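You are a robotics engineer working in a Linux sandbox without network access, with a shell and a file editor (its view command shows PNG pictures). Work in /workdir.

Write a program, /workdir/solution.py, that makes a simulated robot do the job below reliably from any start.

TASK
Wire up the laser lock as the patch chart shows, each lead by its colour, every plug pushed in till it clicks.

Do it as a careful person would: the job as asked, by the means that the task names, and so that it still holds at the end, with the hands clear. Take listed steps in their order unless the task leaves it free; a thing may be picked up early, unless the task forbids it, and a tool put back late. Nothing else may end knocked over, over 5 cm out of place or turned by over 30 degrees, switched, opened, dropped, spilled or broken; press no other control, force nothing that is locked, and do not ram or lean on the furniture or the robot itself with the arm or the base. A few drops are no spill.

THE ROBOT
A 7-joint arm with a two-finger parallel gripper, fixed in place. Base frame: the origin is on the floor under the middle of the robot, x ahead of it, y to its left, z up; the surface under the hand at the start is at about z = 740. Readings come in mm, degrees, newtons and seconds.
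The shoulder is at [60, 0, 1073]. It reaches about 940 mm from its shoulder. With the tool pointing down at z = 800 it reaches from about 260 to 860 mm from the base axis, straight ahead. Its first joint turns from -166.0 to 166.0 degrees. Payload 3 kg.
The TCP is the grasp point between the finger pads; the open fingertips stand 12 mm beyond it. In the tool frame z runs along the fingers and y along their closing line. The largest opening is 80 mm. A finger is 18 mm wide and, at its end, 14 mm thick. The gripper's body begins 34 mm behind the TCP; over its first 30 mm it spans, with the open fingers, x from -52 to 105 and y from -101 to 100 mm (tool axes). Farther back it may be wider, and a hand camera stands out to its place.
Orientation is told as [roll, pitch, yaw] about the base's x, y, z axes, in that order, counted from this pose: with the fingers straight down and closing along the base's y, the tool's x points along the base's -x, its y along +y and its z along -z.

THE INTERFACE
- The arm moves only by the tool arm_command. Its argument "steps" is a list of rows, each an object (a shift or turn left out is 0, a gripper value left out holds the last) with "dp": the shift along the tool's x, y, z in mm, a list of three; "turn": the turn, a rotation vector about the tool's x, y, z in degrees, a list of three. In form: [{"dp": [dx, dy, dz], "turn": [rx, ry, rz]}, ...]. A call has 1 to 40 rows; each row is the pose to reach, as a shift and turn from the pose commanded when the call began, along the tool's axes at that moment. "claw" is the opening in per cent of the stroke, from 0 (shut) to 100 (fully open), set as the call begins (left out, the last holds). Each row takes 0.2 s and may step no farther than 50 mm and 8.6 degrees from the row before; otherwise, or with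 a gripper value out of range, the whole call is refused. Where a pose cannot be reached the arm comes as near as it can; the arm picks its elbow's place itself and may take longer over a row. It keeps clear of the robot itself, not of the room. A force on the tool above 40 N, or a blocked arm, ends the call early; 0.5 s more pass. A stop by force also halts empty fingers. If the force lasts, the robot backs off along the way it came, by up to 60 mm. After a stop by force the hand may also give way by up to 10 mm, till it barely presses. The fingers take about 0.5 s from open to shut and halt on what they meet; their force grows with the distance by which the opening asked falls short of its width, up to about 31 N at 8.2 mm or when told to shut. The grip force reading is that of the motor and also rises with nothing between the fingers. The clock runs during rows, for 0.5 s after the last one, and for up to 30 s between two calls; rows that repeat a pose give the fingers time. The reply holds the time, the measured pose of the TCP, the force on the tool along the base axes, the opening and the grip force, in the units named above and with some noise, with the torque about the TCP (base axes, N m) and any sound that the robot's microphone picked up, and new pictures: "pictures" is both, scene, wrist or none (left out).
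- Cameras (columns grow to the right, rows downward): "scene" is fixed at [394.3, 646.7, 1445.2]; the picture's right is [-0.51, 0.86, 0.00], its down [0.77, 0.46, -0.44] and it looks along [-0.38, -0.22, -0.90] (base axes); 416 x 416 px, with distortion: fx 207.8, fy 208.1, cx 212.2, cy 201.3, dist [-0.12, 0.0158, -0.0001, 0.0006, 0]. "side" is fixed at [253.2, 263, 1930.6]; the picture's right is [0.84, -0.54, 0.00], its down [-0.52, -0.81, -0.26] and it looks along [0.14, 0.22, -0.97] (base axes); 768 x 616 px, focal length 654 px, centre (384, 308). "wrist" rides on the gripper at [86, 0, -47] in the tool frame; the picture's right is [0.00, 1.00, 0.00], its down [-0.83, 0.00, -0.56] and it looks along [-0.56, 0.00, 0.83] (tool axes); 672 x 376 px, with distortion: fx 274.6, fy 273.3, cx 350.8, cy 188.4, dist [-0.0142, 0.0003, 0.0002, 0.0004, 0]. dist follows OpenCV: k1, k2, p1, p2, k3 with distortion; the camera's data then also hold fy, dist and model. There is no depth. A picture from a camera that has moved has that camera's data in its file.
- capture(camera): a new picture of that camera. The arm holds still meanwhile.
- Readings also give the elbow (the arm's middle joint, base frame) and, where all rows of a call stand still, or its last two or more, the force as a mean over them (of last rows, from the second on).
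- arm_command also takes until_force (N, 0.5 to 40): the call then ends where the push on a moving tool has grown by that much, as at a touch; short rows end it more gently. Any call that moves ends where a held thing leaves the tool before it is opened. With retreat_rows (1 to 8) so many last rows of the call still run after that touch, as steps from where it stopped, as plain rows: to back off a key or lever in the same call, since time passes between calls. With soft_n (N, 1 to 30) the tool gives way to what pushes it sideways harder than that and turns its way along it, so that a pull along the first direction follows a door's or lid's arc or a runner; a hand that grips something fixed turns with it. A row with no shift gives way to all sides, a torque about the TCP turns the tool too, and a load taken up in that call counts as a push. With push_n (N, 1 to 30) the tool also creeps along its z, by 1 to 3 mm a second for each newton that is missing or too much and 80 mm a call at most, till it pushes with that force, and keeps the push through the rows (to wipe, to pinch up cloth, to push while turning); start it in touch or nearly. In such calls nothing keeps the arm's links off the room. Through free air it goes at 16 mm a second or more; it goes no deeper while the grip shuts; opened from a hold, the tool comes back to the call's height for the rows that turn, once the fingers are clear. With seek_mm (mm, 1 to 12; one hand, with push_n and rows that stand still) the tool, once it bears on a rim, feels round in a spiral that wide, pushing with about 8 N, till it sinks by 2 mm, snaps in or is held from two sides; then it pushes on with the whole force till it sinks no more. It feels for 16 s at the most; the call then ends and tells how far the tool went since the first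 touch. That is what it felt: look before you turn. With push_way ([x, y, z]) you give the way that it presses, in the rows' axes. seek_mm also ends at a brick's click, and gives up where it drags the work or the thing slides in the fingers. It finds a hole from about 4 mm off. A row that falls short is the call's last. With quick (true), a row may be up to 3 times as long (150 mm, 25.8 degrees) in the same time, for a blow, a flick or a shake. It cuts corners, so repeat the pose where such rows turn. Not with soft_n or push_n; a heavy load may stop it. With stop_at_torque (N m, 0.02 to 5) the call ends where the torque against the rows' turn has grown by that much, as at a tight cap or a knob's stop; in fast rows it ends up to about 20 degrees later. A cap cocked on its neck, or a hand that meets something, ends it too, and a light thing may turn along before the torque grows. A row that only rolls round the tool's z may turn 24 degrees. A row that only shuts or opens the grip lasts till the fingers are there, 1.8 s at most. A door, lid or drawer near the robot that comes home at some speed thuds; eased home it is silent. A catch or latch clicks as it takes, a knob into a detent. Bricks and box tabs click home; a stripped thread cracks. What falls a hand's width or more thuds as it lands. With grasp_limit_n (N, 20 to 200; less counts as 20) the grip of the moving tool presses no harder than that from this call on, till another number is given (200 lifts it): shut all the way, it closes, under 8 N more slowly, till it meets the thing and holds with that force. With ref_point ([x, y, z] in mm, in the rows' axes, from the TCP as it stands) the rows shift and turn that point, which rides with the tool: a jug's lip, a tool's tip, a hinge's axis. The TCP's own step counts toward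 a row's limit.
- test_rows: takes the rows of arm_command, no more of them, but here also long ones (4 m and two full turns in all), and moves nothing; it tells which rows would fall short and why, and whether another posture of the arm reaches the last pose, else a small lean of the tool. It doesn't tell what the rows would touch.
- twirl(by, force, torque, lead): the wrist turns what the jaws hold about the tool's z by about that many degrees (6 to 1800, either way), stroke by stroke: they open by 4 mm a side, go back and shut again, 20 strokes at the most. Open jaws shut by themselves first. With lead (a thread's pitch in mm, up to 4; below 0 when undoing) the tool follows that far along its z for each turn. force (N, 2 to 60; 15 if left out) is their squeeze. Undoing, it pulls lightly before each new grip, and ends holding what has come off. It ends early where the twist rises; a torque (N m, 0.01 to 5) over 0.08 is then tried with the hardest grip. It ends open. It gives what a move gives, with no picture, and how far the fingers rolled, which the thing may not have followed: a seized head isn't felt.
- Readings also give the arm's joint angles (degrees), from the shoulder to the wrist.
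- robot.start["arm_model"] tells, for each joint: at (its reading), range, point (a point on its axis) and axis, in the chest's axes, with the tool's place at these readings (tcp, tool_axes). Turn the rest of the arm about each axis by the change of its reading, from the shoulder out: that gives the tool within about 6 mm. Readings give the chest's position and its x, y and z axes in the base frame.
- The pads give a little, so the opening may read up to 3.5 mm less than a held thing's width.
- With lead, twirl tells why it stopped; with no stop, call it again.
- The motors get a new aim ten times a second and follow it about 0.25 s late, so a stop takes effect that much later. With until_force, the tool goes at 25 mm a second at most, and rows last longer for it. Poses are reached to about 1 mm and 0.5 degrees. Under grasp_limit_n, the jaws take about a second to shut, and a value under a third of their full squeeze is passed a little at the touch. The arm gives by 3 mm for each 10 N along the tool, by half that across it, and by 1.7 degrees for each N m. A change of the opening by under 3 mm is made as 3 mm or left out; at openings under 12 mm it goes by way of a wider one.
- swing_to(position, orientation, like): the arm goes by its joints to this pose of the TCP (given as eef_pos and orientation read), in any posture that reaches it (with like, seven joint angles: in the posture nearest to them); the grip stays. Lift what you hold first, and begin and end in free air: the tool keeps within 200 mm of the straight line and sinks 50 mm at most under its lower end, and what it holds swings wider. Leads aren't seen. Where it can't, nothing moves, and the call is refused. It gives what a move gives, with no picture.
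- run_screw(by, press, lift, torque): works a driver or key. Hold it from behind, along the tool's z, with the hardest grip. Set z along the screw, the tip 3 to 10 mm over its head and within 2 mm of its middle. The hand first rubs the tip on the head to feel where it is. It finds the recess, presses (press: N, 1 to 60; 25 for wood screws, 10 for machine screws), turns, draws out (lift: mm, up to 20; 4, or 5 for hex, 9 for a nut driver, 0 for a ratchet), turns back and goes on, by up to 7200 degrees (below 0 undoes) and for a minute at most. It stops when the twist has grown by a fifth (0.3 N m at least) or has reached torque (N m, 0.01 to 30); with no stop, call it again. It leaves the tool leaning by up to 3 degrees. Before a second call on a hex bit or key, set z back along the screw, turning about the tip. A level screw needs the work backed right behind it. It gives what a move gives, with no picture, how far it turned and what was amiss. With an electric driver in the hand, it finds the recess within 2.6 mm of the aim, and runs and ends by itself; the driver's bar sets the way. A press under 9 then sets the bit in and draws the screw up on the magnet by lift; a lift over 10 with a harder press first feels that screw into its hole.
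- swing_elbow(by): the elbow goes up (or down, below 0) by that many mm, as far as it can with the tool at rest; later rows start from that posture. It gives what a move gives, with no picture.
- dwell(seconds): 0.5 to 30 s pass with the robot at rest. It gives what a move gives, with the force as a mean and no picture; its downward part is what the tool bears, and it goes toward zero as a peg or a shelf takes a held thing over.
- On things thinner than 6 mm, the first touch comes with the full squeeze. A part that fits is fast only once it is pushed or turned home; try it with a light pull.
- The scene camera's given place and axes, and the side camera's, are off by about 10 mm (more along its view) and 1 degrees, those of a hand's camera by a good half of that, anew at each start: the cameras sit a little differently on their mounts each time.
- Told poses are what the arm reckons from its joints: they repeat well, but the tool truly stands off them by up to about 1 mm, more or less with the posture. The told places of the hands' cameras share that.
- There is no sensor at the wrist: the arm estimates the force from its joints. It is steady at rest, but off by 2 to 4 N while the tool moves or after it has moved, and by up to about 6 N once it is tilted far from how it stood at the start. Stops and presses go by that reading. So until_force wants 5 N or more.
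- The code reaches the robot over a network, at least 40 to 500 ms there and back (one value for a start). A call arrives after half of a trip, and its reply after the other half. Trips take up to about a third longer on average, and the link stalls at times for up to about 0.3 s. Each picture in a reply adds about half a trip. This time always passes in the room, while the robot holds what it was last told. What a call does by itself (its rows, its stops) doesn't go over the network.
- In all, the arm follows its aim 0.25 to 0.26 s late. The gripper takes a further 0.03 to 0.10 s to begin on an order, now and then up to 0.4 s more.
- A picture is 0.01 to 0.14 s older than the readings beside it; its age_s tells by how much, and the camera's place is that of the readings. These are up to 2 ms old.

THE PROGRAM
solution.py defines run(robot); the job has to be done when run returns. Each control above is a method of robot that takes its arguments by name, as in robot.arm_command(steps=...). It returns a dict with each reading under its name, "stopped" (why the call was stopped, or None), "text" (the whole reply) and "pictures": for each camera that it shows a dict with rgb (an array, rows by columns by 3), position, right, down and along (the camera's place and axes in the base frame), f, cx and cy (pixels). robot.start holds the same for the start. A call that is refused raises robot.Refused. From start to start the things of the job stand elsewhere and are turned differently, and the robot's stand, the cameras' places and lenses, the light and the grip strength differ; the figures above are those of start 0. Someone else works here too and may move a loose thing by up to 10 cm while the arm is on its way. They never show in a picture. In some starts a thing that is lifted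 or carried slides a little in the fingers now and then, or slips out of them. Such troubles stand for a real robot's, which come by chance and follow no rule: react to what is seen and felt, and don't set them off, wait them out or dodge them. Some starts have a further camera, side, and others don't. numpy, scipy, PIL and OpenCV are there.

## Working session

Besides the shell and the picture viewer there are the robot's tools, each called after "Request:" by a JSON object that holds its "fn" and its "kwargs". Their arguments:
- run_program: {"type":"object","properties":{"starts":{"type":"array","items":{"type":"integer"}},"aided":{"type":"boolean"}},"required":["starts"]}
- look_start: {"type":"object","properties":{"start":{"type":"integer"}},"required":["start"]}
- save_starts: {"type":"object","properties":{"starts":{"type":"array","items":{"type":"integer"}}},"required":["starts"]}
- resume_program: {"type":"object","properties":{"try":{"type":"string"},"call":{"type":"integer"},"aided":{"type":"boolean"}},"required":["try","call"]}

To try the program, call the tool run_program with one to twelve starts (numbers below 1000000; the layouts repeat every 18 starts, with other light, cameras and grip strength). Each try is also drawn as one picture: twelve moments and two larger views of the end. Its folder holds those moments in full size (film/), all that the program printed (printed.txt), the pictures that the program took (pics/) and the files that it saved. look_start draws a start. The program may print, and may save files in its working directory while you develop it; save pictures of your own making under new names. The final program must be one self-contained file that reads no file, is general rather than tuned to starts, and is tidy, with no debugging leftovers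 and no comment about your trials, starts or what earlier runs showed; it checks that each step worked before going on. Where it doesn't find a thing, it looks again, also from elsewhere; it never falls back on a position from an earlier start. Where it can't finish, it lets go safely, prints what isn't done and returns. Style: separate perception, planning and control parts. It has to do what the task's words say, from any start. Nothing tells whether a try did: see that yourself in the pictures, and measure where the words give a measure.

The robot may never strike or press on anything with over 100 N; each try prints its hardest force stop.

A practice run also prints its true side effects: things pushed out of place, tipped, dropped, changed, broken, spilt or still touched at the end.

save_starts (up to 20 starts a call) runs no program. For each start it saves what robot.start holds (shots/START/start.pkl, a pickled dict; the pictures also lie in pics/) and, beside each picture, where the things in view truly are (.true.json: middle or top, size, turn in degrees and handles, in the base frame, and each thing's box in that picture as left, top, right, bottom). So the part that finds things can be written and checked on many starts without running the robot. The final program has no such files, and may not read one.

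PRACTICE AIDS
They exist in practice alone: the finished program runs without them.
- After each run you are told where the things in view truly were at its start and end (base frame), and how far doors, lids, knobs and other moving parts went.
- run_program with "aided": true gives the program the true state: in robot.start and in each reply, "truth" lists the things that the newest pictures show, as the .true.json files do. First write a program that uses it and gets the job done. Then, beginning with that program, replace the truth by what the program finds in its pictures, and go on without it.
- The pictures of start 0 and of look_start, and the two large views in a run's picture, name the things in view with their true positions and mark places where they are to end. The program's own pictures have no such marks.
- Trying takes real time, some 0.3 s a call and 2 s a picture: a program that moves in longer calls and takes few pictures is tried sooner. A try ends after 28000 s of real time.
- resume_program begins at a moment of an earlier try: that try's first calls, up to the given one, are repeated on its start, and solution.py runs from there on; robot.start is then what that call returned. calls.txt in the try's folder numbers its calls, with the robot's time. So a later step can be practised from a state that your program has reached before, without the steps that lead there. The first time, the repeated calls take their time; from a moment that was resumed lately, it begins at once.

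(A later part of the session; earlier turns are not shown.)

```bash
cd /workdir && cat src/20_plugs.py
```

```text
# ======================================================================================
# Perception: plugs and cords
# ======================================================================================

Plug = namedtuple("Plug", "colour at yaw pitch quality")

TABLE = np.array([[-260, -290], [940, 70]], float)      # the part of the table that is searched
# Colours against the table: hue and strength of (red - green, yellow - blue) in logarithms, and the hue's leeway.
HUES = {"red": (22, 1.1, 20), "orange": (61, 1.1, 14), "yellow": (89, 1.05, 14),
        "green": (182, 0.8, 30), "blue": (242, 1.2, 24), "purple": (303, 0.85, 26)}


def ramp(values, low, high):
    return np.clip((values - low) / (high - low), 0, 1)


def colour_maps(contrast):
    """How much each pixel is of each lead's colour, and last of anything but table, from its log contrast."""
    red, green, blue = cv2.split(contrast)
    strength, hue = cv2.cartToPolar(red - green, (red + green) / 2 - blue, angleInDegrees=True)
    maps = {name: ramp(strength, 0.25 * full, 0.65 * full) * ramp(np.abs(near_angle(hue - own, 0)), leeway + 4, leeway - 4)
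            for name, (own, full, leeway) in HUES.items()}
    maps["white"] = ramp(blue, 0.1, 0.32) * ramp(np.minimum(red, green), -0.08, 0.06) * ramp(strength, 0.6, 0.45)
    maps["black"] = ramp(red + green + blue, -1.2, -2.5) * ramp(strength, 0.7, 0.5)
    return np.stack([maps[name] for name in COLOURS] + [ramp(np.linalg.norm(contrast, axis=2), 0.2, 0.55)])


def plug_probes():
    """Points on and round a plug that tell whether it is there.

    Each is: along the axis, across it, toward the camera, which way that last part counts
    (0 toward the camera, -1 and 1 so that it lies outermost to the rear or front), weight of
    the lead's colour, weight of anything but table.
    """
    probes = []
    for along, across, radius, side, own, other in (
            ((-14.5, -11, -8, -5, -1.5), (0, 2.8, 5.4), PLUG_R, 0, 1.0, 0),     # body
            ((-14.5,), (3, 5.2), PLUG_R, -1, 1.0, 0),
            ((-14, -10, -6, -2), (7.7, 9.3), 0, 0, -0.8, 0),                    # beside it
            ((-17.5, -19.5), (5, 6.2), PLUG_R, -1, -0.8, 0),                    # behind it
            ((-18, -21, -24, -27), (0, 1.3), 0, 0, 0.6, 0),                     # boot
            ((-23, -27), (4.6,), PLUG_R, -1, -0.4, 0),
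            ((1.5, 4), (0, 2.5, 4.6), 6, 0, -0.8, 0),                           # sleeve
            ((2.5, 6.5, 10.5), (0, 4.2), SLEEVE[2], 1, 0, 0.5),
            ((3, 6.5, 10), (7.5,), 0, 0, 0, -0.3),
            ((14, 17, 20.5), (0, 1.2), 0, 0, 0, 0.4),                           # pin
            ((15, 18, 21), (4.6,), SLEEVE[2], 1, 0, -0.35),
            ((25, 28), (0, 1.5), 3, 1, -0.3, -0.3)):
        probes += [[s, y, np.sqrt(max(radius ** 2 - y ** 2, 0)), side, own, other]
                   for s in along for y in {*across, *(-y for y in across)}]
    return np.array(probes)


PROBES = plug_probes()


def plug_balls(at, yaw, pitch=0.0):
    """A plug as a row of balls: middle and radius."""
    along, radius = np.array([[-21, -12, -8, -4, 3, 8, 14, 20], [3.2, 6.8, 6.5, 6.5, 5.8, 5.8, 2.5, 2.5]])
    return np.c_[at + along[:, None] * heading(yaw, pitch), radius]


def seated_plug(socket):
    return socket - [0, SEATED, 0]


class TableView:
    """A hand camera's picture of the table, as maps of the leads' colours."""

    CELL = 2.0

    def __init__(self, view, hand, opening, filled_sockets):
        self.view = view
        columns, rows = ((TABLE[1] - TABLE[0]) / self.CELL).astype(int)
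        self.floor = grid([*TABLE[0], 3], [self.CELL, 0, 0], [0, self.CELL, 0], columns, rows)
        hidden = self._hidden_pixels(hand, opening, filled_sockets)
        self.seen = view.shows(self.floor, 1) & (view.sample(self.floor, hidden) == 0) & ~self._behind_boxes()

        top = np.log(blur(view.sample(self.floor).astype(np.float32), 0.7) + 4)
        self.seen &= self._table_top(top)
        self.ground = self._bare_table(top)

        height, width = hidden.shape
        coarse = grid([1.5, 1.5], [4, 0], [0, 4], width // 4, height // 4)
        cells = (view.at_level(coarse, 3)[:, :2] - TABLE[0]) / self.CELL
        cells = cv2.resize(cells.reshape(coarse.shape).astype(np.float32), (width, height))
        ground = cv2.remap(self.ground, cells, None, cv2.INTER_LINEAR)
        self.usable = (cv2.remap(self.seen.astype(np.uint8), cells, None, cv2.INTER_NEAREST) > 0) & (hidden == 0)
        self.maps = colour_maps(np.log(blur(view.rgb.astype(np.float32), 0.6) + 4) - ground) * self.usable

    def _hidden_pixels(self, hand, opening, filled_sockets):
        """The fingers and the plugs that are already in."""
        hidden = np.zeros(self.view.rgb.shape[:2], np.uint8)
        corners = np.array(np.meshgrid(*[[0, 1]] * 3)).reshape(3, -1).T
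        solids = [hand[:3] + (low - 1 + corners * (high - low + 2)) @ hand_axes(hand).T
                  for low, high in hand_parts(opening)[6:]]
        solids += [socket + [-8, -34, -8] + corners * [16, 34, 16] for socket in filled_sockets]
        for solid in solids:
            pixels = self.view.project(solid)
            pixels = pixels[(pixels != -100).any(axis=1)]
            if len(pixels) > 2:
                cv2.fillConvexPoly(hidden, cv2.convexHull(pixels.astype(np.int32)), 255)
        return hidden

    def _behind_boxes(self):
        bounds = (BOXES[:, None, None] - self.view.eye) / (self.floor - self.view.eye + 1e-9)
        enters, leaves = bounds.min(axis=0).max(axis=-1), bounds.max(axis=0).min(axis=-1)
        return (enters < leaves) & (enters < 1) & (leaves > 0)

    def _table_top(self, top):
        """The cells within the outline of all that has the table's tint."""
        middle = self.seen & (np.abs(self.floor[..., 1] + 130) < 125)
        outline = np.zeros(self.seen.shape, np.uint8)
        if middle.any():
            contrast = top - np.median(top[middle], axis=0)
            light = contrast.mean(axis=2)
            alike = self.seen & (light > -1.1) & (np.linalg.norm(contrast - light[..., None], axis=2) < 0.2)
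            alike = cv2.morphologyEx(alike.astype(np.uint8), cv2.MORPH_OPEN, np.ones((7, 7)))
            _, labels = cv2.connectedComponents(alike)
            inner = np.isin(labels, labels[middle & (labels > 0)])
            if inner.any():
                cv2.fillConvexPoly(outline, cv2.convexHull(cv2.findNonZero(inner.astype(np.uint8))), 1)
        inside = (np.abs(self.floor[..., 0] - 340) < 570) & (self.floor[..., 1] > -250)
        return (cv2.erode(outline, np.ones((5, 5))) > 0) | inside

    def _bare_table(self, top):
        """The table as it would look without the leads: local medians of its brightness and of its tint."""
        code = np.array([[80, 0, 0], [-80, 45, -80], [0, 0, 80]], np.float32)
        offset = np.array([128, 0, 128], np.float32)
        coded = np.clip(top @ code + offset + 0.5, 0, 255).astype(np.uint8)
        # Unseen cells are made half lowest and half highest, which leaves a median as it is.
        coded[~self.seen] = (np.indices(self.seen.shape).sum(axis=0) % 2 * 255)[~self.seen, None]
        return (cv2.medianBlur(coded, 27) - offset) @ np.linalg.inv(code)

    def top_map(self, colour):
        """One colour's map on the grid of the table."""
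        return self.view.sample(self.floor, self.maps[COLOURS.index(colour)]) * self.seen

    def candidates(self, colour):
        """Places, not seen too much aslant, where a colour is thicker than a cord."""
        thick = blur(self.top_map(colour), 4 / self.CELL)
        peaks = (thick == cv2.dilate(thick, np.ones((9, 9)))) & (thick > 0.45)
        peaks &= np.linalg.norm(self.floor[..., :2] - self.view.eye[:2], axis=2) < 1.75 * self.view.eye[2]
        spots = self.floor[peaks][np.argsort(-thick[peaks])[:6]]
        return self.view.at_level(self.view.project(spots), PLUG_R) if len(spots) else spots

    def cord(self, colour):
        """Points of the table that a lead covers, without the specks that the plugs' metal mirrors."""
        _, labels, stats, _ = cv2.connectedComponentsWithStats((self.top_map(colour) > 0.5).astype(np.uint8))
        long = np.hypot(stats[:, cv2.CC_STAT_WIDTH], stats[:, cv2.CC_STAT_HEIGHT]) > 42 / self.CELL
        return self.floor[long[labels] & (labels > 0)][:, :2]

    def match(self, colour, poses):
        return plug_match(self.view, self.maps, colour, poses)


def plug_match(view, maps, colour, poses):
    """How well (at best about 1) plugs at these [u, v, h, yaw, pitch] agree with a view's colour maps."""
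    axis = heading(poses[:, 3], poses[:, 4]).T
    to_eye = view.eye - poses[:, :3]
    ahead = (to_eye * axis).sum(axis=1, keepdims=True)
    facing = to_eye - ahead * axis
    facing /= np.linalg.norm(facing, axis=1, keepdims=True)
    along, across, out, side, own, other = PROBES.T
    out = out * np.where(side == 0, 1, -side * np.sign(ahead))
    points = (poses[:, None, :3] + along[:, None] * axis[:, None] + out[..., None] * facing[:, None]
              + across[:, None] * np.cross(axis, facing)[:, None])
    if colour in ("white", "black"):            # the metal mirrors both
        own = np.where((along > 0) & (along < 12), 0.3 * own, own)
    score = view.sample(points, maps[COLOURS.index(colour)]) @ own + view.sample(points, maps[-1]) @ other
    return score / (np.maximum(own, 0).sum() + np.maximum(other, 0).sum())


def climb(score, start, steps, rounds=7):
    """Climb a score, which takes rows of values, on ever finer grids; a step of 0 holds a value."""
    moves = np.unique(np.array(np.meshgrid(*[(-step, 0, step) for step in steps])).reshape(len(steps), -1).T, axis=0)
    best, scale = np.array(start, float), 1.0
    for _ in range(rounds):
        scores = score(best + scale * moves)
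        best, scale = best + scale * moves[scores.argmax()], scale * 0.68
    return best, scores.max()


def find_plugs(table_view, colour):
    """The plugs of one colour that lie in a view."""
    plugs = []
    for spot in table_view.candidates(colour):
        starts = np.array([[*(spot + ahead * heading(yaw)), yaw, 0] for yaw in range(0, 360, 15) for ahead in (4, 8, 12)])
        scores = table_view.match(colour, starts)
        first = starts[scores.argmax()]
        second = starts[np.where(np.abs(near_angle(starts[:, 3] - first[3], 0)) > 80, scores, -1).argmax()]
        pose, quality = max((climb(lambda poses: table_view.match(colour, poses), start, (2, 2, 0, 7, 0))
                             for start in (first, second)), key=lambda fit: fit[1])
        ends = pose[:3] + np.outer([-24, 20], heading(pose[3]))
        if quality > 0.5 and table_view.view.shows(ends).all():
            plugs.append(Plug(colour, pose[:3], pose[3], 0.0, quality))
    return plugs


def distinct(plugs):
    """The best of several sightings of each plug, and at most two plugs of a colour."""
    kept = []
    for plug in sorted(plugs, key=lambda plug: -plug.quality):
        apart = all(np.linalg.norm(plug.at - other.at) > (28 if other.colour == plug.colour else 12) for other in kept)
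        if apart and sum(other.colour == plug.colour for other in kept) < 2:
            kept.append(plug)
    return kept


def measure_plug(table_views, plug):
    """A plug's place, height and pitch from close views at different angles."""
    def score(poses):
        lying = ((poses[:, 2] - PLUG_R) / 3) ** 2 + (poses[:, 4] / 6) ** 2
        return np.mean([view.match(plug.colour, poses) for view in table_views], axis=0) - 0.02 * np.log1p(lying)

    rays = (plug.at - table_views[0].view.eye) / (plug.at - table_views[0].view.eye)[2]
    pose, _ = max((climb(score, [*(plug.at + rays * rise), plug.yaw, 0], (1, 1, 0.8, 3, 3), 9) for rise in (0, 3.5, 8)),
                  key=lambda fit: fit[1])
    quality = min(view.match(plug.colour, pose[None])[0] for view in table_views)
    return Plug(plug.colour, pose[:3], pose[3], pose[4], quality)
```

```bash
cd /workdir && cat src/30_kin.py src/50_arm.py
```

```text
# ======================================================================================
# Planning: reach and clearance
# ======================================================================================

class Kinematics:
    """The arm's model in a frame, for many postures at once."""

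    MAST = np.array([-160.0, 165.0, 0.0])       # the post on the robot's stand, in the base frame
    BERTHS = np.array([[110] * 6, [115] * 6, np.linspace(132, 88, 6), [88] * 6])    # from it, along each link

    def __init__(self, start, frame):
        model, chest = start["arm_model"], np.array(start["chest position"])
        self.zero, self.limits = np.array(model["at"]), np.array(model["range"]).T
        self.points = frame.local(np.array(model["point"]) + chest)
        self.axes = np.array(model["axis"]) @ frame.axes
        self.axes /= np.linalg.norm(self.axes, axis=1, keepdims=True)
        self.crosses = np.cross(np.eye(3), self.axes[:, None])
        self.tcp = frame.local(np.array(model["tcp"]) + chest)
        self.tool = frame.axes.T @ orthonormal(np.array(model["tool_axes"]).T)
        self.shoulder, self.mast, self.yaw = self.points[0], frame.local(self.MAST), frame.yaw

    def forward(self, q):
        """TCP, tool axes, joint points and joint axes for rows of joint angles."""
        angles = np.radians(q - self.zero)[..., None, None]
        turns = np.eye(3) + np.sin(angles) * self.crosses + (1 - np.cos(angles)) * (self.crosses @ self.crosses)
        turn, shift = np.tile(np.eye(3), (len(q), 1, 1)), np.zeros((len(q), 3))
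        points, axes = np.zeros((2, len(q), 7, 3))
        for i in range(7):
            points[:, i], axes[:, i] = turn @ self.points[i] + shift, turn @ self.axes[i]
            turn = turn @ turns[:, i]
            shift = points[:, i] - turn @ self.points[i]
        return turn @ self.tcp + shift, turn @ self.tool, points, axes

    def _step(self, q, position, tool, freedom=np.ones(7)):
        """One least-motion step toward a pose, and how far off (about mm) the arm was before it."""
        tcp, axes_now, points, axes = self.forward(q)
        error = np.c_[(position - tcp) / 1000, Rotation.from_matrix(tool @ axes_now.transpose(0, 2, 1)).as_rotvec()]
        jacobian = np.concatenate([np.cross(axes, tcp[:, None] - points) / 1000, axes], axis=2)
        weighted = jacobian * freedom[:, None]
        pull = np.linalg.solve(jacobian.transpose(0, 2, 1) @ weighted + 2e-5 * np.eye(6), error[..., None])
        move = np.degrees(weighted @ pull)[..., 0]
        return q + move / np.maximum(1, np.abs(move).max(axis=1, keepdims=True) / 25), \
            np.linalg.norm(error * [1000, 1000, 1000, 200, 200, 200], axis=1)

    def azimuth(self, point):
        return near_angle(bearing(point[:2] - self.shoulder[:2]), 90)

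    def wrist_yaw(self, yaw, point):
        """This heading at this point, wound the way the last joint can take it."""
        return near_angle(yaw, self.azimuth(point) + 45)

    def postures(self, pose):
        """Postures for a pose, with the elbow swung to different sides."""
        azimuth, swing = self.azimuth(pose), np.arange(-75.0, 76, 15)
        q = np.tile([azimuth + self.yaw, 25, 0, 125, 0, 45, azimuth - pose[3]], (len(swing), 1))
        q += swing[:, None] * [-0.8, 0, 1, 0, 0, 0, 0]
        tool = hand_axes(pose)
        for _ in range(14):
            q, _ = self._step(q, pose[:3], tool, np.array([1, 1, 0.02, 1, 0.5, 1, 1]))
        return q

    def follow(self, q, poses):
        """Follow poses from each of some postures: the postures at the end, and how easy each run is.

        Ease is the least room in degrees to a joint's end stop; racing joints, missed poses
        and coming close to the mast count against it.
        """
        ease = np.full(len(q), 30.0)
        for pose, tool in zip(poses, hand_axes(poses)):
            before = q
            for _ in range(3):
                q, miss = self._step(q, pose[:3], tool)
            room = np.minimum(q - self.limits[0], self.limits[1] - q).min(axis=1)
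            points = self.forward(q)[2][:, [0, 2, 3, 4, 6], :2]
            links = points[:, :-1, None] + np.diff(points, axis=1)[:, :, None] * np.linspace(0, 1, 6)[:, None]
            to_mast = (np.linalg.norm(links - self.mast[:2], axis=-1) - self.BERTHS).min(axis=(1, 2))
            ease = np.min([ease, room, 45 - np.abs(q - before).max(axis=1), 40 - 20 * miss, to_mast / 2], axis=0)
        return q, ease

    def best_posture(self, corners, present=None):
        """The posture to start a path in, and its ease."""
        q = self.postures(corners[0])
        _, ease = self.follow(q, np.vstack([corners[0], spread(corners, 50, 10)]))
        cost = np.abs(q[:, 2]) / 15 + np.abs(q[:, 4]) / 15 - np.minimum(ease, 22)
        if present is not None:
            cost += np.abs(q - present).max(axis=1) / 40
        return q[cost.argmin()], ease[cost.argmin()]


def hand_parts(opening):
    """The hand as boxes in the tool's axes."""
    gap = opening / 2
    parts = [[[-22, -101, -60], [22, 101, -35]], [[-32, -104, -105], [32, 104, -50]],   # body
             [[-51, -18, -80], [-20, 18, -45]],                                         # block ahead
             [[20, -23, -90], [96, 23, -40]], [[60, -23, -90], [105, 23, -50]],         # camera behind
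             [[-50, -50, -230], [50, 50, -105]]]                                        # wrist
    for thick, z0, z1 in ((14, 2, 12), (17, -8, 2), (26, -35, -8)):                     # fingers
        parts += [[[-9, gap, z0], [9, gap + thick, z1]], [[-9, -gap - thick, z0], [9, -gap, z1]]]
    return np.array(parts, float)


@lru_cache
def hand_outline(opening):
    """Points along the edges of the hand's parts, in the tool's axes."""
    line = np.linspace(0, 1, 9)
    edges = np.vstack([np.insert(np.tile([a, b], (9, 1)).astype(float), axis, line, axis=1)
                       for axis in range(3) for a in (0, 1) for b in (0, 1)])
    return np.vstack([low + edges * (high - low) for low, high in hand_parts(opening)])


def room_to_boxes(positions, axes, opening):
    """Least distance from the hand at these places to the boxes and to the chart leaning behind them."""
    points = positions[:, None] + hand_outline(opening) @ axes.transpose(0, 2, 1)
    to_chart = np.maximum(points[..., 2] - 450, 0.45 * points[..., 2] - 0.9 * (points[..., 1] - 125))
    to_chart = np.maximum(to_chart, np.abs(points[..., 0] - 348) - 480)
    return min(box_distance(points, BOXES).min(), to_chart.min())


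def room_to_table(positions, axes, opening):
    return (positions[:, None, 2] + axes[:, 2] @ hand_outline(opening).T).min()


def room_to_balls(pose, opening, balls):
    """Least distance from the hand to balls, given as rows of middle and radius."""
    if not len(balls):
        return np.inf
    local = (balls[:, :3] - pose[:3]) @ hand_axes(pose)
    return min((box_distance(local, part) - balls[:, 3]).min() for part in hand_parts(opening))


def camera_pose(eye, target, right):
    """The hand pose that aims its camera from the eye at the target, the picture's right near `right`."""
    along = (target - eye) / np.linalg.norm(target - eye)
    right = right - along * (right @ along)
    right /= np.linalg.norm(right)
    in_tool = orthonormal(np.array([[0, 1, 0], [-0.83, 0, -0.56], [-0.56, 0, 0.83]]).T)
    axes = np.array([right, np.cross(along, right), along]).T @ in_tool.T
    return hand_pose(eye - axes @ [86, 0, -47], axes)


def overhead_pose(kinematics, target, height):
    """A reachable pose that looks at a point of the table as steeply as may be, or None."""
    homeward = -heading(kinematics.azimuth(target))
    for back in (0, 50, 100, 150, 200, 260, 320):
        for right in (heading(180), np.cross(homeward, UP)):
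            pose = camera_pose(target + height * UP + back * homeward - [0, 25, 0], target, right)
            if kinematics.best_posture([pose, pose])[1] > 8 and room_to_boxes(pose[None, :3], hand_axes([pose]), 80) > 25:
                return pose
    return None


def socket_view_poses():
    """Poses that show the sockets from many sides, as the fit of the camera's mount needs."""
    for u in (70, 250, 450, 630):
        for yaw, tilt, roll, reach in ((122, 12, -16, 115), (90, 21, 0, 80), (58, 26, 16, 115)):
            position = [u, 0, 0] - reach * heading(yaw) + (85 + abs(roll)) * UP
            yield np.array([*position, yaw, tilt, roll])


# ======================================================================================
# Control: the arm
# ======================================================================================

class Trouble(Exception):
    """A step did not work out; the caller looks again and tries something else."""


class Arm:
    """Moves the hand through poses given in a frame."""

    SAFE_H = 250

    def __init__(self, robot):
        self.robot, self.reply, self.opening = robot, robot.start, 80.0
        self.frame = self.kinematics = self.pose = None
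        self.pops = 0                           # how often a plug was heard coming out of a socket
        self.use_frame(Frame())

    def use_frame(self, frame):
        self.frame, self.kinematics = frame, Kinematics(self.robot.start, frame)
        self.pose = self._measured(90)
        self.pose[3] = self.kinematics.wrist_yaw(self.pose[3], self.pose)

    def _measured(self, yaw):
        axes = Rotation.from_euler("xyz", self.reply["orientation"], degrees=True).as_matrix() @ FINGERS_DOWN
        return hand_pose(self.frame.local(self.reply["eef_pos"]), self.frame.axes.T @ axes, yaw)

    @property
    def joints(self):
        return np.array(self.reply["joint angles"], float)

    @property
    def width(self):
        return self.reply["width"]

    @property
    def force(self):
        return np.array(self.reply["contact_force"]) @ self.frame.axes

    @property
    def holding(self):
        """Whether the fingers are shut on something as thick as a plug."""
        return self.opening == 0 and 9 < self.width < 13.6

    def heard(self, sound):
        return sound in str(self.reply.get("heard"))

    def picture(self):
        """A picture from the hand camera, once the hand has come to rest."""
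        self.move(self.pose, pictures="wrist")
        return self.reply["pictures"]["wrist"]

    def _settle(self, reply, goal, slack=5.0):
        """Note where a call has left the hand; tell whether that is its goal."""
        self.reply = reply
        self.pose = self._measured((goal[3] + self.pose[3]) / 2 if reply["stopped"] else goal[3])
        self.pops += str(reply.get("heard")).count("pop")
        miss = self.pose - goal
        return not reply["stopped"] and np.linalg.norm(miss[:3]) < slack and np.abs(miss[3:]).max() < 0.6 * slack

    def _rows(self, poses):
        axes = hand_axes(self.pose)
        turns = Rotation.from_matrix(axes.T @ hand_axes(poses)).as_rotvec(degrees=True)
        return [{"dp": shift.tolist(), "turn": turn.tolist()} for shift, turn in zip((poses[:, :3] - self.pose[:3]) @ axes, turns)]

    def shortfall(self, *corners):
        """The first pose along this path that the arm would fall short of, or None; nothing moves."""
        poses = np.vstack([spread(leg, 200, 50) for leg in zip([self.pose, *corners], corners)])[:40]
        short = re.search(r"short: row (\d+)", self.robot.test_rows(steps=self._rows(poses))["text"])
        return short and poses[int(short[1]) - 1]

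    def move(self, *corners, step=40.0, turn=7.0, ramp=1, rest=0, opening=None, slack=5.0, **options):
        """Go through these poses and rest for some rows; tell whether the hand arrived."""
        poses = spread([self.pose, *corners], step, turn, ramp)
        poses = np.vstack([poses] + [poses[-1]] * rest)
        if opening is not None:
            self.opening, options["claw"] = opening, opening / 0.8
        while len(poses):
            count = min(40, np.argmax(np.r_[np.abs(poses[:, 3] - self.pose[3]) > 165, True]))
            part, poses = poses[:count], poses[count:]
            if not self._settle(self.robot.arm_command(steps=self._rows(part), **options), part[-1], slack):
                return False
        return True

    def grip(self, opening):
        self.move(self.pose, rest=2, opening=opening)

    def swing(self, pose, posture):
        axes = self.frame.axes @ hand_axes(pose) @ FINGERS_DOWN
        try:
            reply = self.robot.swing_to(position=self.frame.base(pose[:3]).tolist(), like=posture.tolist(),
                                        orientation=Rotation.from_matrix(axes).as_euler("xyz", degrees=True).tolist())
        except self.robot.Refused:
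            return False
        return self._settle(reply, pose)

    def _swing_is_clear(self, posture):
        tcp, axes, _, _ = self.kinematics.forward(np.linspace(self.joints, posture, 24))
        return room_to_boxes(tcp, axes, self.opening) > 25 and room_to_table(tcp, axes, self.opening) > 65

    def travel(self, pose, posture=None):
        """Bring the empty hand to a pose in free air, over the top where the direct swing isn't clear."""
        if posture is None:
            posture, ease = self.kinematics.best_posture([pose, pose], self.joints)
            if ease < 2:
                raise Trouble("a pose is out of reach")
        if self._swing_is_clear(posture) and self.swing(pose, posture):
            return
        above = at_height(pose, max(pose[2], self.SAFE_H))
        posture = self.kinematics.follow(posture[None], spread([pose, above]))[0][0]
        self.move(at_height(self.pose, max(self.pose[2], self.SAFE_H)))
        if not (self._swing_is_clear(posture) and self.swing(above, posture)):
            middle = np.array([*(self.kinematics.shoulder[:2] + [0, 400]), 350, 90, 0, 0])
            if not (self.swing(middle, self.kinematics.best_posture([middle, middle])[0]) and self.swing(above, posture)):
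                raise Trouble("the arm found no way to a pose")
        if pose[2] < above[2] and not self.move(pose):
            raise Trouble("the arm fell short of a pose")
```

```bash
cd /workdir && cat src/40_plan.py
```

```text
# ======================================================================================
# Planning: grasps, carries and rakes
# ======================================================================================

# The hand holds a plug leaning forward, so that its body clears the boxes when the plug goes in,
# and with the very tips of its fingers, so that they can pass over cords that lie beside the plug.
GRIP_TILT, GRIP_BACK, GRIP_RISE = 21.0, 10.5, 10.4      # the TCP lies behind and over the plug's origin
GRIP_OPENING = 21.0
HANG_H = 410.0                                          # at this height the far plug hangs free
MIN_EASE = 5.0
RAKE_SCATTER = grid([-40, -22], [20, 0], [0, 11], 5, 5).reshape(-1, 2)  # where a plug ends, about its aim
LAY_SCATTER = grid([-30, -56], [15, 0], [0, 12], 5, 8).reshape(-1, 2)

# A carry without a socket takes its plug backward and only lays the lead down in a better place.
Carry = namedtuple("Carry", "plug socket grasp path posture cost far_plug")
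Rake = namedtuple("Rake", "plug opening start stroke posture cost roomy")


def fingertip_drop(tilt):
    """How far the fingers' lowest edge lies under the TCP."""
    return 12 * np.cos(np.radians(tilt)) + 9 * np.sin(np.radians(tilt))


def grip_pose(at, yaw, pitch=0.0):
    """The hand's pose when it holds a plug that lies so."""
    position = at - GRIP_BACK * heading(yaw, pitch) + GRIP_RISE * heading(yaw, pitch + 90)
    return np.array([*position, yaw, GRIP_TILT + pitch, 0])


def socket_pose(socket, lean, roll, short=0.0, rise=0.0):
    """The hand's pose, rolled about the plug, when that is `short` mm from home and held `rise` mm low."""
    pose = grip_pose(np.array([0, -SEATED - short, 0.6 + rise]), 90.0) + [0, 0, 0, 0, lean, 0]
    turn = Rotation.from_euler("y", roll, degrees=True).as_matrix()
    return hand_pose(socket + turn @ pose[:3], turn @ hand_axes(pose))


def hover_poses(grasp):
    """Two poses over a grasp from which the hand camera sees the plug well."""
    return [at_height(shifted(grasp, -20 * heading(grasp[3])), 140), at_height(grasp, 58)]


def colour_of(socket):
    return next(colour for colour, pair in PAIRS.items() if socket in pair)


def other_socket(socket):
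    return sum(PAIRS[colour_of(socket)]) - socket


def under_loop(points, colour, margin=35):
    """Whether the loop that a lead makes between its sockets comes to lie over these points."""
    low, high = sorted(SOCKET_U[PAIRS[colour]])
    return (np.abs(points[..., 0] - (low + high) / 2) < (high - low) / 2 + margin) \
        & (points[..., 1] > 0.28 * (high - low) - 182 - margin / 3)


class Planner:
    """Chooses the next move from the plugs and cords that lie on the table and the sockets that are filled."""

    def __init__(self, kinematics, sockets):
        self.kinematics, self.sockets = kinematics, sockets
        leans, self.rolls = zip(*map(self._attitude, sockets))
        self.leans = {colour: max(leans[socket] for socket in pair) for colour, pair in PAIRS.items()}
        self.plugs, self.cords, self.filled = [], {}, set()
        self.setbacks = []                      # what was tried, on which colour, and where
        self.barred = []                        # a path's first pose, and a pose that the arm can't reach from there

    # ---- what is known

    def note_setback(self, what, plug):
        self.setbacks.append((what, plug.colour, plug.at))

    def _setbacks(self, what, plug, within=30):
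        return sum(kind == what and colour == plug.colour and np.linalg.norm(at - plug.at) < within
                   for kind, colour, at in self.setbacks)

    def filled_of(self, colour):
        return [socket for socket in PAIRS[colour] if socket in self.filled]

    def _covered(self, points, margin=35):
        """Whether any of these points lies under a finished lead."""
        return any(under_loop(points, colour, margin).any() for colour in COLOURS if len(self.filled_of(colour)) == 2)

    def _to_other_cords(self, points, colour):
        return np.min([tree.query(points[..., :2])[0] for other, tree in self.cords.items() if other != colour], axis=0)

    def _obstacles(self, plug, filled):
        """All other plugs as balls, with the first stretch of cord of those that are in."""
        balls = [plug_balls(other.at, other.yaw, other.pitch) for other in self.plugs
                 if other.colour != plug.colour or np.linalg.norm(other.at - plug.at) > 25]
        for socket in self.sockets[sorted(filled)]:
            balls += [plug_balls(seated_plug(socket), 90), [[*(socket - [0, 42, 1]), 2]]]
        return np.vstack(balls + [np.zeros((0, 4))])

    def _crowding(self, spot, colour, scatter=LAY_SCATTER):
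        """How much a plug that is aimed at this spot stands to be hemmed in or to reach the table's edge."""
        spots = spot[:2] + scatter
        others = np.array([other.at[:2] for other in self.plugs if other.colour != colour] + [[np.inf, 0]])
        by_plug = np.linalg.norm((spots[:, None] - others) / [55, 32], axis=2).min(axis=1) < 1
        return np.mean(6 * by_plug + 3 * (self._to_other_cords(spots, colour) < 14)
                       + 8 * (spots[:, 1] < -242) + 5 * (spots[:, 1] > -125))

    # ---- poses and paths

    def _attitude(self, socket):
        """The least further tilt, and roll toward the shoulder, with which the arm reaches a socket."""
        attitudes = np.array([[0, 0], [2, 3], [4, 6], [6, 8], [7, 10]]) * [1, np.sign(self.kinematics.shoulder[0] - socket[0])]
        eases = [self.kinematics.best_posture([socket_pose(socket, *attitude, short) for short in (40, -8)])[1]
                 for attitude in attitudes]
        return attitudes[np.argmax(np.minimum(eases, 12))]

    def at_socket(self, socket, short=0.0, rise=0.0):
        return socket_pose(self.sockets[socket], self.leans[colour_of(socket)], self.rolls[socket], short, rise)

    def entry_path(self, socket):
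        """From over the cords in front of a socket to just before it."""
        before = self.at_socket(socket, 18)
        return [shifted(before, [0, -22, 38]), shifted(before, [0, -3, 14]), before]

    def grasp(self, plug, filled=None, backward=False):
        """The pose that takes this plug without touching anything else, or None."""
        balls = self._obstacles(plug, self.filled if filled is None else filled)
        body = plug.at - np.outer([0, 8, 16], heading(plug.yaw))
        lowest = 4.5 if self._to_other_cords(body, plug.colour).min() < 14 else 1.5
        if backward:
            plug = plug._replace(at=plug.at - 14.5 * heading(plug.yaw, plug.pitch), yaw=plug.yaw + 180, pitch=-plug.pitch)
        for twist in (0, -6, 6, -12, 12):
            pose = grip_pose(plug.at, self.kinematics.wrist_yaw(plug.yaw, plug.at), plug.pitch)
            pose[3:5] += twist, self.leans[plug.colour]
            pose[2] = max(pose[2], fingertip_drop(pose[4]) + lowest)
            if room_to_boxes(pose[None, :3], hand_axes([pose]), GRIP_OPENING) > 4 and all(
                    room_to_balls(shifted(pose, rise * UP), GRIP_OPENING, balls) > 0.5 for rise in (0, 15, 30)):
                return pose
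        return None

    def _feasible(self, start, path, opening=13, room=2.5):
        """The posture for coming down to a start and going on along a path, and a cost for its lack of ease."""
        poses = spread([start, *path], 20)
        barred = any(np.linalg.norm(first[:3] - start[:3]) < 20 and (np.abs(poses - pose) < 35).all(axis=1).any()
                     for first, pose in self.barred)
        if barred or room_to_boxes(poses[:, :3], hand_axes(poses), opening) < room:
            return None, np.inf
        posture, ease = self.kinematics.best_posture([*hover_poses(start), start, *path])
        return (posture, max(0, 15 - ease) / 8) if ease > MIN_EASE else (None, np.inf)

    def _lifting(self, grasp, onward=-100):
        """Raise a lead till it hangs, going `onward` along the hand's heading, and end where the arm moves easily."""
        spot = grasp[:2] + onward * heading(grasp[3])[:2]
        out = np.array([spot[0], np.clip(spot[1], -205, -170)]) - self.kinematics.shoulder[:2]
        out *= np.clip(np.linalg.norm(out), 400, 660) / np.linalg.norm(out)
        return [shifted(grasp, 25 * UP), np.array([*(self.kinematics.shoulder[:2] + out), HANG_H, grasp[3], 6, 0])]

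    @staticmethod
    def _laying(landing, end, yaw):
        """Set a hanging lead's far plug down at the landing and draw the lead out toward an end pose."""
        line = np.r_[end[:2] - landing[:2], 0]
        length = np.linalg.norm(line)
        return [np.array([*(landing + line * min(1, along / length))[:2], h, yaw + turned * (end[3] - yaw), tilt, 0])
                for along, h, turned, tilt in ((53, HANG_H, 0, 6), (53, 355, 0, 6), (110, 335, 0, 6), (180, 300, 0, 6),
                                               (255, 250, 0, 8), (300, 190, 0.3, 10), (length, 135, 0.85, 15))]

    def second_path(self, grasp, socket):
        """An arch over the plug that is in, which keeps the cord off the table till its loop is set down."""
        fixed, target = self.sockets[other_socket(socket)], self.sockets[socket]
        out = grasp[:2] - fixed[:2]
        top = 50 + np.sqrt(np.clip(225 ** 2 - (target[0] - fixed[0]) ** 2, 0, 170 ** 2))
        return [shifted(grasp, 25 * UP),
                np.array([fixed[0] + 0.72 * out[0], min(0.8 * out[1], -135), 150, grasp[3], 12, 0]),
                np.array([fixed[0] + 0.3 * out[0], -130, 230, (grasp[3] + 90) / 2, 8, 0]),
                np.array([target[0], -120, top, 90, 10, 0]),
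                np.array([target[0], -105, 115, 90, 15, 0]), *self.entry_path(socket)]

    # ---- carries

    def _landings(self, colour):
        """Ways to lay a lead out from one of its sockets: cost, socket, landing and far plug, cheapest first."""
        ways = []
        for socket, side, lane in product(PAIRS[colour], (-1, 1), (160, 175, 190, 205)):
            landing = self.sockets[socket] * [1, 0, 0] + [side * np.sqrt(350 ** 2 - lane ** 2), -lane, 0]
            spot = landing + [-side * 30, 15, PLUG_R]
            if -195 < landing[0] < 880:
                far = Plug(colour, spot, self.kinematics.wrist_yaw(90 - side * 105, spot), 0.0, 1.0)
                grasps = [grip_pose(spot + [0, -10, 0], far.yaw), grip_pose(spot + [-side * 20, -35, 0], far.yaw - side * 15)]
                costs = [self._feasible(grasp, self.second_path(grasp, other_socket(socket)))[1] for grasp in grasps]
                crossed = side * (other_socket(socket) - socket) < 0
                cost = min(costs[0], 8) + min(costs[1], 2) + self._crowding(spot, colour) + 1.2 * crossed
                ways.append((cost + abs(lane - 182) / 80 + 2 * self._setbacks("landing", far), socket, landing, far))
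        return sorted(ways, key=lambda way: way[0])

    def first_carry(self, plug, grasp):
        """The best way to put a loose lead's plug in, with the far plug left easy to take, or None."""
        trapped = self._covered(self.cords[plug.colour].data, 0)      # then the lead is drawn out rather than peeled up
        best = None
        for cost, socket, landing, far in self._landings(plug.colour):
            entry = self.entry_path(socket)
            laying = self._laying(landing, entry[0], near_angle(bearing(entry[0][:2] - landing[:2]), 90))
            for extra, onward in ((0, 40), (1, -100)) if trapped else ((0, -100),):
                if best is None or cost + extra < best.cost:
                    path = self._lifting(grasp, onward) + laying + entry
                    posture, strain = self._feasible(grasp, path)
                    if posture is not None and (best is None or cost + extra + strain < best.cost):
                        best = Carry(plug, socket, grasp, path, posture, cost + extra + strain, far)
        return best

    def second_carry(self, plug):
        """The way to put a half-plugged lead's loose plug in, or None."""
        socket, = set(PAIRS[plug.colour]) - self.filled
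        grasp = self.grasp(plug)
        if grasp is None or self._setbacks("grasp", plug) > 1:
            return None
        path = self.second_path(grasp, socket)
        posture, cost = self._feasible(grasp, path)
        return None if posture is None else Carry(plug, socket, grasp, path, posture, cost, None)

    # ---- moves that make a lead easier to take

    def lay_downs(self, plug, grasp, backward=False):
        """Ways to lay a lead out in the open, cheapest first.

        They leave the held plug easy to take, or the other one if it is held backward.
        """
        ways = []
        for u, lane, onward in product(range(-130, 830, 70), (150, 170, 190), (1,) if backward else (-1, 1)):
            far, near = np.array([[u, -lane, PLUG_R], [u + 320 * onward, -lane - 10, PLUG_R]])
            if -160 < near[0] < 850:
                costs = [self._crowding(far, plug.colour), self._crowding(near, plug.colour, RAKE_SCATTER)]
                ways.append((np.dot(costs, [1, 0.3] if backward else [0.3, 1]), far, near, onward))
        for cost, far, near, onward in sorted(ways, key=lambda way: way[0])[:30]:
            yaw = 180.0 if backward else 90.0 - 90 * onward
            end = grip_pose(near + 4 * UP, yaw) + [0, 0, 0, 0, self.leans[plug.colour], 0]
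            path = self._lifting(grasp, 100 if backward else -100) + self._laying(far - [30 * onward, 0, 0], end, yaw)
            path.append(shifted(end, 15 * UP))
            posture, strain = self._feasible(grasp, path + [end])
            again = grip_pose(far, 190) if backward else end
            if posture is not None and self._feasible(again, self._lifting(again))[0] is not None:
                yield Carry(plug, None, grasp, path, posture, cost + strain, Plug(plug.colour, far, 90.0 + 90 * onward, 0.0, 1.0))

    def turn_about(self, plug):
        """For a plug that can only be taken backward: lay its lead out so that its other plug is easy to take."""
        grasp = self.grasp(plug, backward=True)
        if grasp is None or self._setbacks("grasp", plug) > 1 or self._setbacks("turn", plug, np.inf) > 2 \
                or self._feasible(grasp, self._lifting(grasp, 100))[0] is None:
            return None
        carry = next(self.lay_downs(plug, grasp, backward=True), None)
        return carry and carry._replace(cost=3 + carry.cost + 5 * self._covered(plug.at))

    def _hooks(self, plug):
        """Ways to set a fingertip down between the panel and a plug, cheapest first: cost, opening and pose."""
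        balls = self._obstacles(plug, self.filled)
        along = heading(plug.yaw)
        across = heading(near_angle(2 * (plug.yaw + 90), 180) / 2)      # square to the plug, toward the panel
        ways = sorted((abs(turn) / 60 + (opening > 0) * 0.5 + (tilt - 20) / 20 + cost, turn, tilt, opening, edge, front, gap)
                      for turn in (0, -10, 10, -20, 20, -35, 35, -50, 50, -70, 70, -90, 90) for tilt in (20, 26, 30)
                      for opening, edge in ((0, (-14, 14)), (78, (39, 53)), (78, (-53, -39)))
                      for cost, front, gap in ((0, -17, 6), (0.4, -17, 4), (1, -17, 2), (1, 0, 9), (2, 10, 9)))
        for cost, turn, tilt, opening, edge, front, gap in ways:
            pose = np.array([0, 0, 0, bearing(across) + turn, tilt, 0])
            tip = np.array([[x, y, 12] for x in (-9, 9) for y in edge]) @ hand_axes(pose).T
            pose[:3] = plug.at + (front - (tip @ along).max()) * along + (gap - (tip @ across).min()) * across
            pose[2] = fingertip_drop(tilt) + 3
            if (pose[3] > self.kinematics.azimuth(pose) - 100 and room_to_boxes(pose[None, :3], hand_axes([pose]), opening) > 0
                    and all(room_to_balls(shifted(pose, rise * UP), opening, balls) > 0 for rise in (0, 15, 30))):
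                yield cost, opening, pose

    def _strokes(self, plug):
        """Shifts that bring a plug into the open, cheapest first, with their costs."""
        others = np.array([other.at for other in self.plugs if other.colour != plug.colour]).reshape(-1, 3)
        strokes = []
        for lane, slant in product((135, 160, 185, 205), (-0.3, 0, 0.3)):
            shift = (lane + plug.at[1]) * np.array([slant, -1, 0])
            swept = plug.at - 20 * heading(plug.yaw) + np.linspace(0.1, 1, 12)[:, None] * shift
            if shift[1] < -30 and -200 < plug.at[0] + shift[0] < 880 and not self._covered(swept, 25):
                hit = np.exp(-np.sum(((others[:, None] - swept)[..., :2] / [45, 20]) ** 2, axis=2)).max(axis=1).sum()
                ploughed = np.mean(self._to_other_cords(swept, plug.colour) < 8)
                strokes.append((2 * hit + 4 * ploughed + self._crowding(plug.at + shift, plug.colour, RAKE_SCATTER) + abs(slant)
                                + abs(lane - 175) / 50, shift))
        checked = []
        for cost, shift in sorted(strokes, key=lambda stroke: stroke[0])[:5]:
            spot = plug.at + shift
            grasp = grip_pose(spot, self.kinematics.wrist_yaw(bearing(heading(plug.yaw) - [0, 0.5, 0]), spot))
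            checked.append((cost + min(4, self._feasible(grasp, self._lifting(grasp))[1]), shift))
        return sorted(checked, key=lambda stroke: stroke[0])

    def rake(self, plug):
        """The best stroke that draws a plug away from the panel into the open, or None."""
        if abs(heading(plug.yaw)[0]) < 0.45 or self._setbacks("rake", plug) > 2 or self._setbacks("rake", plug, np.inf) > 5:
            return None
        strokes = self._strokes(plug)[:2]
        for cost, opening, start in islice(self._hooks(plug), 30 if strokes else 0):
            level = np.r_[start[:2], fingertip_drop(15) + 3, start[3], 15, 0]
            for stroke_cost, shift in strokes:
                stroke = [shifted(level, shift * min(1, 45 / -shift[1])), shifted(level, shift)]
                posture, strain = self._feasible(start, stroke + [at_height(stroke[1], 100)], opening, -0.5)
                if posture is not None:
                    return Rake(plug, opening, start, stroke, posture,
                                cost + stroke_cost + strain + 2 * self._setbacks("rake", plug), cost < 1.3)
        return None

    # ---- the order of the leads

    def _takeable(self, colour):
        """The plugs of a loose lead that the hand can take and lift, with their grasps."""
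        grasps = [(plug, self.grasp(plug)) for plug in self.plugs if plug.colour == colour and self._setbacks("grasp", plug) < 2]
        return [(plug, grasp) for plug, grasp in grasps
                if grasp is not None and self._feasible(grasp, self._lifting(grasp))[0] is not None]

    def _rakes(self, colour):
        rakes = [self.rake(plug) for plug in self.plugs if plug.colour == colour]
        return [rake for rake in rakes if rake is not None]

    def _helper(self, colour, rakes):
        """The cheapest move that makes a lead easier to take, or None."""
        turns = [self.turn_about(plug) for plug in self.plugs if plug.colour == colour]
        return min(rakes + [turn for turn in turns if turn is not None], key=lambda move: move.cost, default=None)

    def next_move(self):
        """The next move with the loose leads: a Carry, a Rake or None.

        The leads are taken from the table's edge inward, which clears the ground for the far plugs,
        except that none may be shut in under the loop of an earlier one.
        """
        loose = [colour for colour in COLOURS if not self.filled_of(colour) and any(p.colour == colour for p in self.plugs)]
        ends = {colour: [plug for plug in self.plugs if plug.colour == colour] for colour in loose}
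        takeable, rakes = {colour: self._takeable(colour) for colour in loose}, lru_cache(self._rakes)
        helper = lru_cache(lambda colour: self._helper(colour, rakes(colour)))

        def shut_in(colour, by):
            """Whether a loop would cover a plug of a lead and leave it no other that is easy to get at."""
            def free(plug):
                return not self._covered(plug.at) and not under_loop(plug.at - 10 * heading(plug.yaw), by, 45)
            return (any(under_loop(plug.at - 10 * heading(plug.yaw), by, 45) and not self._covered(plug.at, 10)
                        for plug in ends[colour])
                    and not any(free(plug) and self.grasp(plug, self.filled | set(PAIRS[by])) is not None
                                for plug, _ in takeable[colour])
                    and not any(free(rake.plug) and rake.roomy for rake in rakes(colour)))

        victims = {by: [colour for colour in loose if colour != by and shut_in(colour, by)] for by in loose}
        order = sorted((np.mean([plug.at[1] + 230 for plug in ends[colour]]) / 20
                        + sum(12 if takeable[victim] else 4 for victim in victims[colour]), colour) for colour in loose)
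        best, least = None, np.inf
        for rank, colour in order:
            if rank > least:
                break
            carries = [self.first_carry(plug, grasp) for plug, grasp in takeable[colour]]
            options = [(carry.cost + 2 * self._setbacks("grasp", carry.plug) + 3 * (1 - carry.plug.quality)
                        + 8 * self._covered(carry.plug.at), carry) for carry in carries if carry is not None]
            if all(self._covered(carry.plug.at) for _, carry in options) and helper(colour) is not None:
                options.append((4 + helper(colour).cost, helper(colour)))
            for cost, move in options:
                if rank + cost < least:
                    best, least = move, rank + cost
        if isinstance(best, Carry) and best.socket is not None:
            rescues = [helper(colour) for colour in victims[best.plug.colour]]
            return min((move for move in rescues if move is not None), key=lambda move: move.cost, default=best)
        return best
```

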